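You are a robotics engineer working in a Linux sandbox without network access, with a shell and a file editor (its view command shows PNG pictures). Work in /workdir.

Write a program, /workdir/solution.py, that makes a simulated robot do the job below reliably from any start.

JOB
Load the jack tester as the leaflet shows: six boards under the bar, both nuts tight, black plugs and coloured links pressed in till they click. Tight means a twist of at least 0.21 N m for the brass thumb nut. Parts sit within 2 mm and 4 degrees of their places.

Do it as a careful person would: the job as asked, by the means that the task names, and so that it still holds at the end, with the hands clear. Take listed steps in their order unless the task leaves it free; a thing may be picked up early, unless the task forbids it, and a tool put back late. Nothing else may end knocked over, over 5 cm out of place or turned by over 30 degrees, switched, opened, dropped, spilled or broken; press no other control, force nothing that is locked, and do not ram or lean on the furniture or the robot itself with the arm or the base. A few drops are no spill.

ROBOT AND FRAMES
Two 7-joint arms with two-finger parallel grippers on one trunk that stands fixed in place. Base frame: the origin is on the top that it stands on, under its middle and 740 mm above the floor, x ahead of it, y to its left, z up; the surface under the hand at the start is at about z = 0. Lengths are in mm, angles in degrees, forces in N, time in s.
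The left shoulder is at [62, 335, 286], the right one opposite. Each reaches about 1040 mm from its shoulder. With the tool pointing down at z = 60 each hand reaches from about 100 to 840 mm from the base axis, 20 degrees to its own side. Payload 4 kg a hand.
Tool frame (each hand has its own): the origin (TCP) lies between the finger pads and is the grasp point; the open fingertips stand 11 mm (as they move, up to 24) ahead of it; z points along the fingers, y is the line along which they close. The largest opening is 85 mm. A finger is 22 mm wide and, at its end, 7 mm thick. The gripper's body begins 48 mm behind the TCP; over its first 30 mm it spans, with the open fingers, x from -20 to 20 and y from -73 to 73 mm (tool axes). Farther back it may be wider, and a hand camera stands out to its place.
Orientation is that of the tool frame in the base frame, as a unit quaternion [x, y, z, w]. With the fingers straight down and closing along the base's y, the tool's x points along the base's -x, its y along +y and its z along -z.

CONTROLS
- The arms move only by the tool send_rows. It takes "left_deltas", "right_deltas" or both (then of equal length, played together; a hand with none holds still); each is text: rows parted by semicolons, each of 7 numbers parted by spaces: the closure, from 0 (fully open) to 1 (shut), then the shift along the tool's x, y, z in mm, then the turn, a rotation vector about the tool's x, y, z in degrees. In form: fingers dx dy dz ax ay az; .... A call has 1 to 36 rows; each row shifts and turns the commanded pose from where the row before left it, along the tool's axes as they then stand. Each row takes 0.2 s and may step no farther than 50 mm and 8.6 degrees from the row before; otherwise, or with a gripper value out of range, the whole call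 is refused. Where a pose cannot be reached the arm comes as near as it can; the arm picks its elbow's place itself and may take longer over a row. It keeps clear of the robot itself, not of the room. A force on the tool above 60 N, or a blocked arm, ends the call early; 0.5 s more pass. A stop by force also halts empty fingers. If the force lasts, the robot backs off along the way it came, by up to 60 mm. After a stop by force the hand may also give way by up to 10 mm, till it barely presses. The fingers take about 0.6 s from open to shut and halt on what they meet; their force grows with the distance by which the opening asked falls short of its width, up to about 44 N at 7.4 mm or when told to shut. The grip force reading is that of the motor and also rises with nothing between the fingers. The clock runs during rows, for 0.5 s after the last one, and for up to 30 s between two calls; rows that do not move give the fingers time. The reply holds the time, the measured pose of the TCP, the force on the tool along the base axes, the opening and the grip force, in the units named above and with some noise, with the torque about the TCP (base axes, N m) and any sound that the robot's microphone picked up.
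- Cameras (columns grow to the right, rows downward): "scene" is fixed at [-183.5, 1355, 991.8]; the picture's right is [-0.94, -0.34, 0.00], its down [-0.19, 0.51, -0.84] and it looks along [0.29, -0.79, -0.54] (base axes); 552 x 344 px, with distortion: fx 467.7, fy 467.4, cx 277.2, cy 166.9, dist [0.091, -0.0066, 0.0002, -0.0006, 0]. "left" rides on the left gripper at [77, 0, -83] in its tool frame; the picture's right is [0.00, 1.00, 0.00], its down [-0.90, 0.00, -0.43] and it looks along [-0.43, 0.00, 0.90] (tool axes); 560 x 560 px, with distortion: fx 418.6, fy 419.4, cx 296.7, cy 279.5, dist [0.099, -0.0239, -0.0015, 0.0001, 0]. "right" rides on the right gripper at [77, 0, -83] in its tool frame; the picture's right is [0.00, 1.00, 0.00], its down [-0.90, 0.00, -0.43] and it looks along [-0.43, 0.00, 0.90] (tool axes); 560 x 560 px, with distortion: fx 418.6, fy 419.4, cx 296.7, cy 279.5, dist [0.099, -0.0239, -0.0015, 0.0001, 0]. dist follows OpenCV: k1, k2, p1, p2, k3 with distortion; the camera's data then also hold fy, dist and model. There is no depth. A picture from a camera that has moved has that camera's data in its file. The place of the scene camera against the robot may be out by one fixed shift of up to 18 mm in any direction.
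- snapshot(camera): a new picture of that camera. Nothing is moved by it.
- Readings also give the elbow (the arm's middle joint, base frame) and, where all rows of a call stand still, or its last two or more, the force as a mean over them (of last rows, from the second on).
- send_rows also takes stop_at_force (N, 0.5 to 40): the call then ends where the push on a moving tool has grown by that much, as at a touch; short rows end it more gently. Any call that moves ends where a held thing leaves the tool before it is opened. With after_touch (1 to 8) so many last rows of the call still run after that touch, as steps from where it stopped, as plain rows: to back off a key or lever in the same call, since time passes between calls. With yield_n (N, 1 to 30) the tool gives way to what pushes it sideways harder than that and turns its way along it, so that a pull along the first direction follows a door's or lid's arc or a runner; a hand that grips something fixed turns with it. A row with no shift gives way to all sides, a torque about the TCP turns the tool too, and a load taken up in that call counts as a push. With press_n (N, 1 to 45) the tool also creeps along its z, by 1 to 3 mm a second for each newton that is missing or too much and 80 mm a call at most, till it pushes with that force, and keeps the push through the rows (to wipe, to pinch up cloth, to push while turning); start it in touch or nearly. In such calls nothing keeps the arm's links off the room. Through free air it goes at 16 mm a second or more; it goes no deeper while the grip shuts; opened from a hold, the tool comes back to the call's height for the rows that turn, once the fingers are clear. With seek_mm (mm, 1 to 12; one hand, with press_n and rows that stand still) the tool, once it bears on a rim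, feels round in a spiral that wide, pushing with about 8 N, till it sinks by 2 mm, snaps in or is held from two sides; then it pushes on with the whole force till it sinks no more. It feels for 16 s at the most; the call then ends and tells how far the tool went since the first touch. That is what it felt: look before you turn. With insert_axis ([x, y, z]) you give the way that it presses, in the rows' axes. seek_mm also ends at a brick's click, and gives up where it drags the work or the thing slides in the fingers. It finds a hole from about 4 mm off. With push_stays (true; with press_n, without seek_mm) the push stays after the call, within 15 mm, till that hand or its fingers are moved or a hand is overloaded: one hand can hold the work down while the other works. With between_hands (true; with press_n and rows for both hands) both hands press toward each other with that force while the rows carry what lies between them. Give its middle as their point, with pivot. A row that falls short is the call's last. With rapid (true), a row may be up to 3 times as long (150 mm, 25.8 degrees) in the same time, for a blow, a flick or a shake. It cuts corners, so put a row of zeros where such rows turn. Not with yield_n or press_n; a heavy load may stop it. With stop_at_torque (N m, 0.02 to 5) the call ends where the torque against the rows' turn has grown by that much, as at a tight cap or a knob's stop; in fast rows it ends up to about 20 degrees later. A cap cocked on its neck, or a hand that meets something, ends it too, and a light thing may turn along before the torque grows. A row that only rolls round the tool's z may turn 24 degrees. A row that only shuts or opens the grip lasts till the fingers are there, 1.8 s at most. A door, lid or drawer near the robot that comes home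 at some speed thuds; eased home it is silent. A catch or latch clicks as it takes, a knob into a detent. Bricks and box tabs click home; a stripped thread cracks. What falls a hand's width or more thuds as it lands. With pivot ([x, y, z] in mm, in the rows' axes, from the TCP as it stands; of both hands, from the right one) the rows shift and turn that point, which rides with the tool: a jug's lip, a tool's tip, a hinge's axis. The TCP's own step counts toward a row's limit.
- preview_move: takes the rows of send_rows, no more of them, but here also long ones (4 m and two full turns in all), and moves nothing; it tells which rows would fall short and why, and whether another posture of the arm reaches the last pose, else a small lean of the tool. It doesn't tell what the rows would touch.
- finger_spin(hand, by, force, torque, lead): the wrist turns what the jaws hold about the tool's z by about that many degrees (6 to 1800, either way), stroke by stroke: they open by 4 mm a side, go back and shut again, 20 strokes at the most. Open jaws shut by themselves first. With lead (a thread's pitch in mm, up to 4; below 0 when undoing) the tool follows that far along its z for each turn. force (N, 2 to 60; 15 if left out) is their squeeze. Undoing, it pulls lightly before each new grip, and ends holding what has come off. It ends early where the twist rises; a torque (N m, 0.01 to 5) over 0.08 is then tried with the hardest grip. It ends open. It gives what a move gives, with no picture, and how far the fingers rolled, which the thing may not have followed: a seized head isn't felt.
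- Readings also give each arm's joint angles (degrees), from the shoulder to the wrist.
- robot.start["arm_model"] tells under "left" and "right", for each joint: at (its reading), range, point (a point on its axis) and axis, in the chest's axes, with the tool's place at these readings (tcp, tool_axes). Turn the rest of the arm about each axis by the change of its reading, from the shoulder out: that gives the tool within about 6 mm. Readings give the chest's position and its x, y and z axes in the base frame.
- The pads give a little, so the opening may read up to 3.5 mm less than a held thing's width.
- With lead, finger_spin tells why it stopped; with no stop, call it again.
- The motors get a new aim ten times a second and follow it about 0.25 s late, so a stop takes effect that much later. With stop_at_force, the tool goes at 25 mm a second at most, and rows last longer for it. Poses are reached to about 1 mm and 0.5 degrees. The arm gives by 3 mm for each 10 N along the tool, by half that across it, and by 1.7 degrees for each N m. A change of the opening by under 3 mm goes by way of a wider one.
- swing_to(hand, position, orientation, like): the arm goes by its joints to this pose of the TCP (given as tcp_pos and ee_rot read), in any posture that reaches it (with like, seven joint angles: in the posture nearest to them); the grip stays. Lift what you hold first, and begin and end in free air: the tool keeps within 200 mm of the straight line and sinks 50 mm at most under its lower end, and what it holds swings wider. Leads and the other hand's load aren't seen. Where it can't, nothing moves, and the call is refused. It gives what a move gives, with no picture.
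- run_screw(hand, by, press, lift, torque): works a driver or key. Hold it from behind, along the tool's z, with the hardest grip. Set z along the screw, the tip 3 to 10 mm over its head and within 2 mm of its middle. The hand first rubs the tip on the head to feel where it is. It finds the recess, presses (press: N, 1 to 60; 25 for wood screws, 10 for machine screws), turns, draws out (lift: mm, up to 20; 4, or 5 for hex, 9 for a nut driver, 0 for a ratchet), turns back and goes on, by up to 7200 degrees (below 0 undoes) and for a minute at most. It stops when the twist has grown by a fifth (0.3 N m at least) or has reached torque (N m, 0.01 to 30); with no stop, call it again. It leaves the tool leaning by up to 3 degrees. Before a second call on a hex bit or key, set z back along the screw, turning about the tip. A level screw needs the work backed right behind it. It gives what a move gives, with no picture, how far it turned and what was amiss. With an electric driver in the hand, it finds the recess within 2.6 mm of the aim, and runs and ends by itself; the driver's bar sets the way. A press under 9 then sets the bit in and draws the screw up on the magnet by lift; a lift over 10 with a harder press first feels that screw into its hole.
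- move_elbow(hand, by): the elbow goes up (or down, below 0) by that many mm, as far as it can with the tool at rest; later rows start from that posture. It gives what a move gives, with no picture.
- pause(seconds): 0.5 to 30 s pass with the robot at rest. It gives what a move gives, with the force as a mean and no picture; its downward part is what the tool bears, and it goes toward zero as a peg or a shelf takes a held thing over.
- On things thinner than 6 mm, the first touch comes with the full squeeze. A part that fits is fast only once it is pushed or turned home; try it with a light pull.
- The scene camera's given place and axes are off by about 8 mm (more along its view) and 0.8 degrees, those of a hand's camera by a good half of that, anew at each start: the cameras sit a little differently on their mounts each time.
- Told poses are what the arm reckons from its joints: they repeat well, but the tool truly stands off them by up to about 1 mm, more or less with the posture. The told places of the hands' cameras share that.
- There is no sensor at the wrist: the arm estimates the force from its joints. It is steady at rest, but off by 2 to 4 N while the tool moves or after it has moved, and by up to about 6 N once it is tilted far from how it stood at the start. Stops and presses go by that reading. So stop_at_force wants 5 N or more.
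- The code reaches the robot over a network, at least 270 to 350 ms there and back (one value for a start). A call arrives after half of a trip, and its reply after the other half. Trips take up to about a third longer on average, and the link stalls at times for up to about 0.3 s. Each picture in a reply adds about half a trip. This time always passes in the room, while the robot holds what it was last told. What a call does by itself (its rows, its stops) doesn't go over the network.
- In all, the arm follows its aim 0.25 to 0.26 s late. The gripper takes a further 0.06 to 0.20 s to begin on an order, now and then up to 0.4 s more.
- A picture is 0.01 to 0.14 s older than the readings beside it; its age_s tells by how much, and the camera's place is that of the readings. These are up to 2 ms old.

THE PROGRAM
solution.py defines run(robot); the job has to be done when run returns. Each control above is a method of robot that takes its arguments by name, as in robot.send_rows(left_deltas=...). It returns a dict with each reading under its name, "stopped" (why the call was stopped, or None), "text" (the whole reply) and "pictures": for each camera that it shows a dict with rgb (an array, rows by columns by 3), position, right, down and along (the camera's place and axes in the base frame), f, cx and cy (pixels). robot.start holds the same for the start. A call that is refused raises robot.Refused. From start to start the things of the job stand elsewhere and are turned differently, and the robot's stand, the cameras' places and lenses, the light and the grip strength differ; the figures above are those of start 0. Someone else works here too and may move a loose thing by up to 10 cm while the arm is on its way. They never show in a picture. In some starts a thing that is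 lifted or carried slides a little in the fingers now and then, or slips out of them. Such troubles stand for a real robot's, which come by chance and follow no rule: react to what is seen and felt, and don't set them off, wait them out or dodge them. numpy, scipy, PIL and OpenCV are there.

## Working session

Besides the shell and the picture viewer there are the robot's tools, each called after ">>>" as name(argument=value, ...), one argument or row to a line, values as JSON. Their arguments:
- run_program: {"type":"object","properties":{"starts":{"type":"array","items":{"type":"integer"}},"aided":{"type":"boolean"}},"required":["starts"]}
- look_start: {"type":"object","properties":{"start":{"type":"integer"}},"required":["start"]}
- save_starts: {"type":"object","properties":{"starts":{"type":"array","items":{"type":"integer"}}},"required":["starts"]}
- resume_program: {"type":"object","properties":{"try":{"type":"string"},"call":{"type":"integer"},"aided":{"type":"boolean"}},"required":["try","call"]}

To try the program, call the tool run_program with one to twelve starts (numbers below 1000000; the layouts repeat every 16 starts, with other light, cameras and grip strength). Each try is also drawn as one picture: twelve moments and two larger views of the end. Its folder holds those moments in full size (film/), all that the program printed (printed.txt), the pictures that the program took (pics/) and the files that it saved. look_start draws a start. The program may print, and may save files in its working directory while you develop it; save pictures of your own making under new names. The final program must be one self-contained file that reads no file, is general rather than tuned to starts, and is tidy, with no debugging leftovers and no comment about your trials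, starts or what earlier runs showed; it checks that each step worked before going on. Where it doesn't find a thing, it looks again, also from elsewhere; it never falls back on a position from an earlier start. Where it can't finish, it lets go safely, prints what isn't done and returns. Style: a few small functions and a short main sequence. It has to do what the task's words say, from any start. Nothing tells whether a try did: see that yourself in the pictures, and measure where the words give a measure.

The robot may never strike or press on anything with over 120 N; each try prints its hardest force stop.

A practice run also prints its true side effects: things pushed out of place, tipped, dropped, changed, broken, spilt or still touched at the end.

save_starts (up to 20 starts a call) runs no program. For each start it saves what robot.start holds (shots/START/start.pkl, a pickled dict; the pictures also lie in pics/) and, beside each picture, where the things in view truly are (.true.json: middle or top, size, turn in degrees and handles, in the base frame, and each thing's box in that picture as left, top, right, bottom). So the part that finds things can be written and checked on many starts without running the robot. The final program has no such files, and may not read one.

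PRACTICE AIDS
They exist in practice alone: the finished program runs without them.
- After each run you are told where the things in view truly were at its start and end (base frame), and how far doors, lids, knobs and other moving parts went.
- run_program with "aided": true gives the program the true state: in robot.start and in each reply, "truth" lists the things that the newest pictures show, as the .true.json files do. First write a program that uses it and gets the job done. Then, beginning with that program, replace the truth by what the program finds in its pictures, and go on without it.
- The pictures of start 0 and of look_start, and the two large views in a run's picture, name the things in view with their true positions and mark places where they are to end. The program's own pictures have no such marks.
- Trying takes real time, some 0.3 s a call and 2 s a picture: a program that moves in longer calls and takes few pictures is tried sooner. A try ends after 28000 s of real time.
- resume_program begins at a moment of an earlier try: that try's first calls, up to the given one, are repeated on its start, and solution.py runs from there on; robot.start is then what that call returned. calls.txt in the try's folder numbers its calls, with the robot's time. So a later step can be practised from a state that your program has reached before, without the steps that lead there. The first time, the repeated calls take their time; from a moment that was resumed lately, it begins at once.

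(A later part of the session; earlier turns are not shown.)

View /workdir/view/a.jpg

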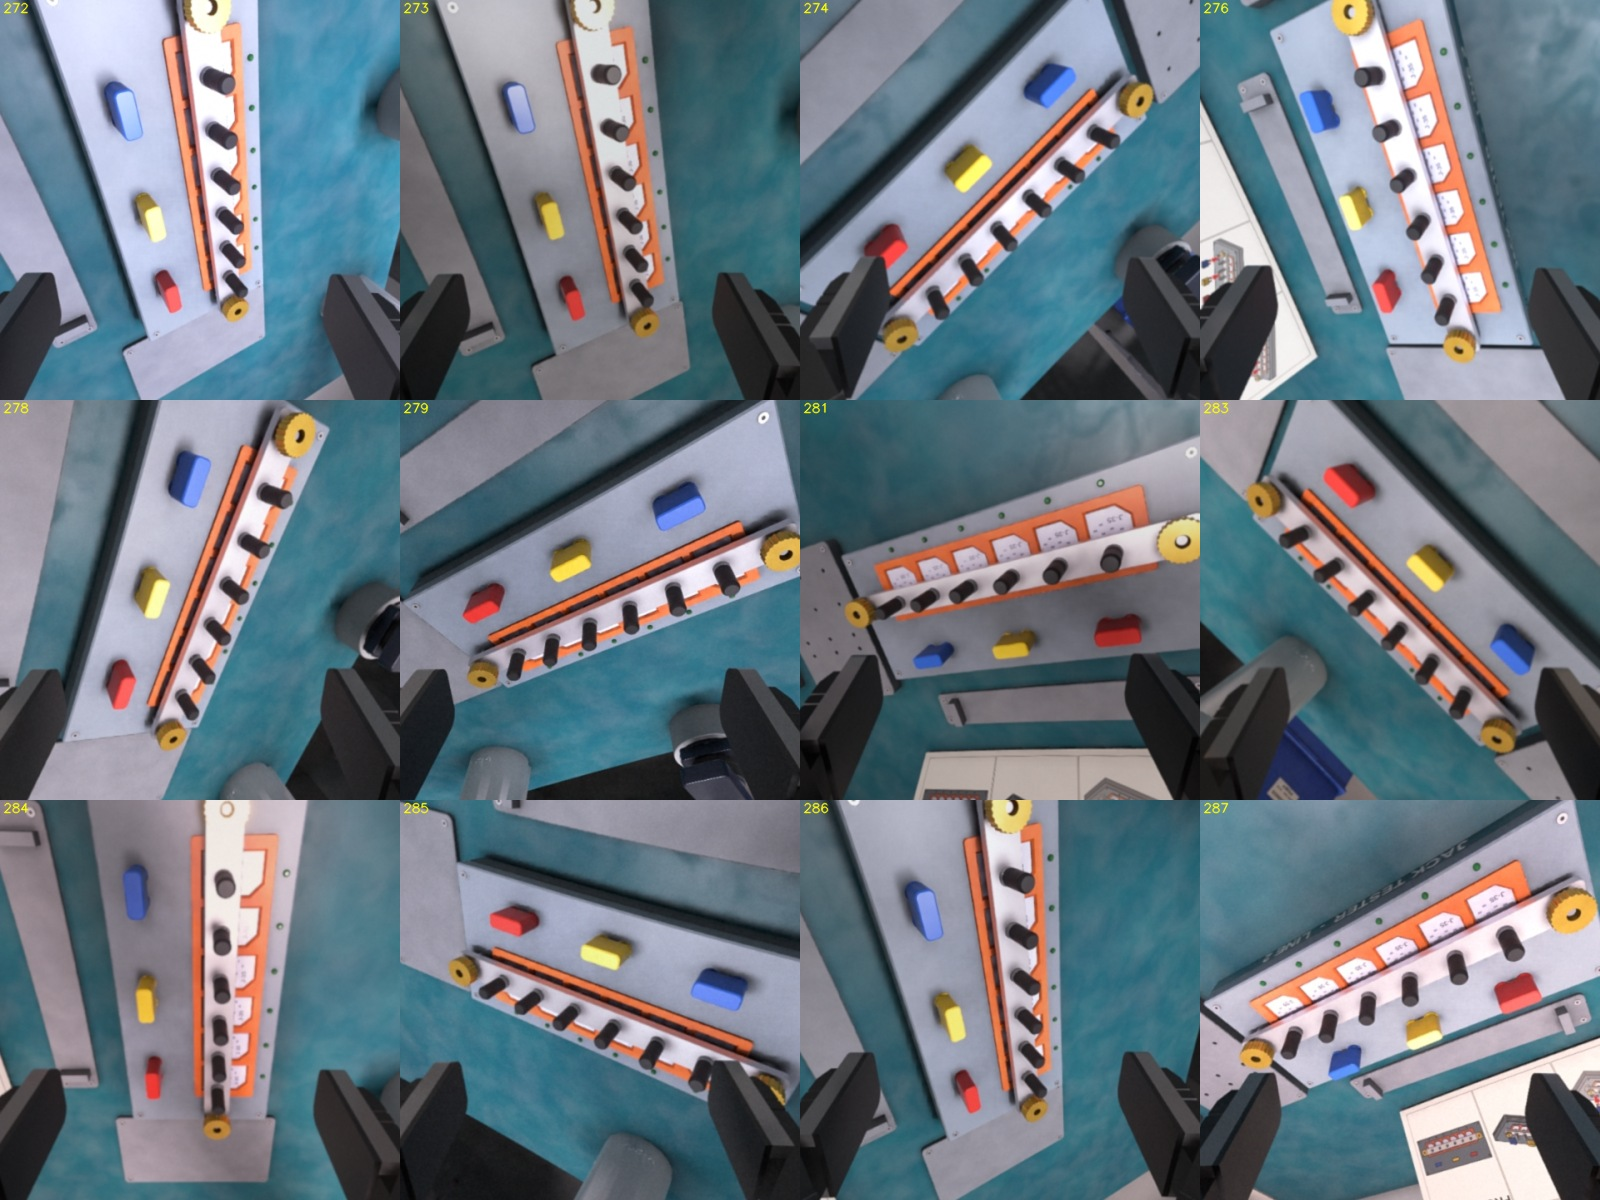

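```bash
cd /workdir; cmp solution.py runs/046_start287/solution.py && echo "same as tested"; grep -nE "^import|^from|open\(|truth|print\(" solution.py
```

```text
same as tested
7:import re
8:from contextlib import suppress
9:from dataclasses import dataclass, field, replace
10:from functools import cached_property, lru_cache
11:from itertools import combinations, islice, product
13:import cv2
14:import numpy as np
15:from numpy.linalg import inv, norm
16:from scipy.sparse.csgraph import dijkstra
17:from scipy.spatial import ConvexHull
18:from scipy.spatial.transform import Rotation
2109:            print(f"Trying again: {setback}.")
2120:        print("The tester is loaded.")
2123:        print(f"Not done, because {setback}:", ", ".join(missing) if cell.steps else "everything")
```

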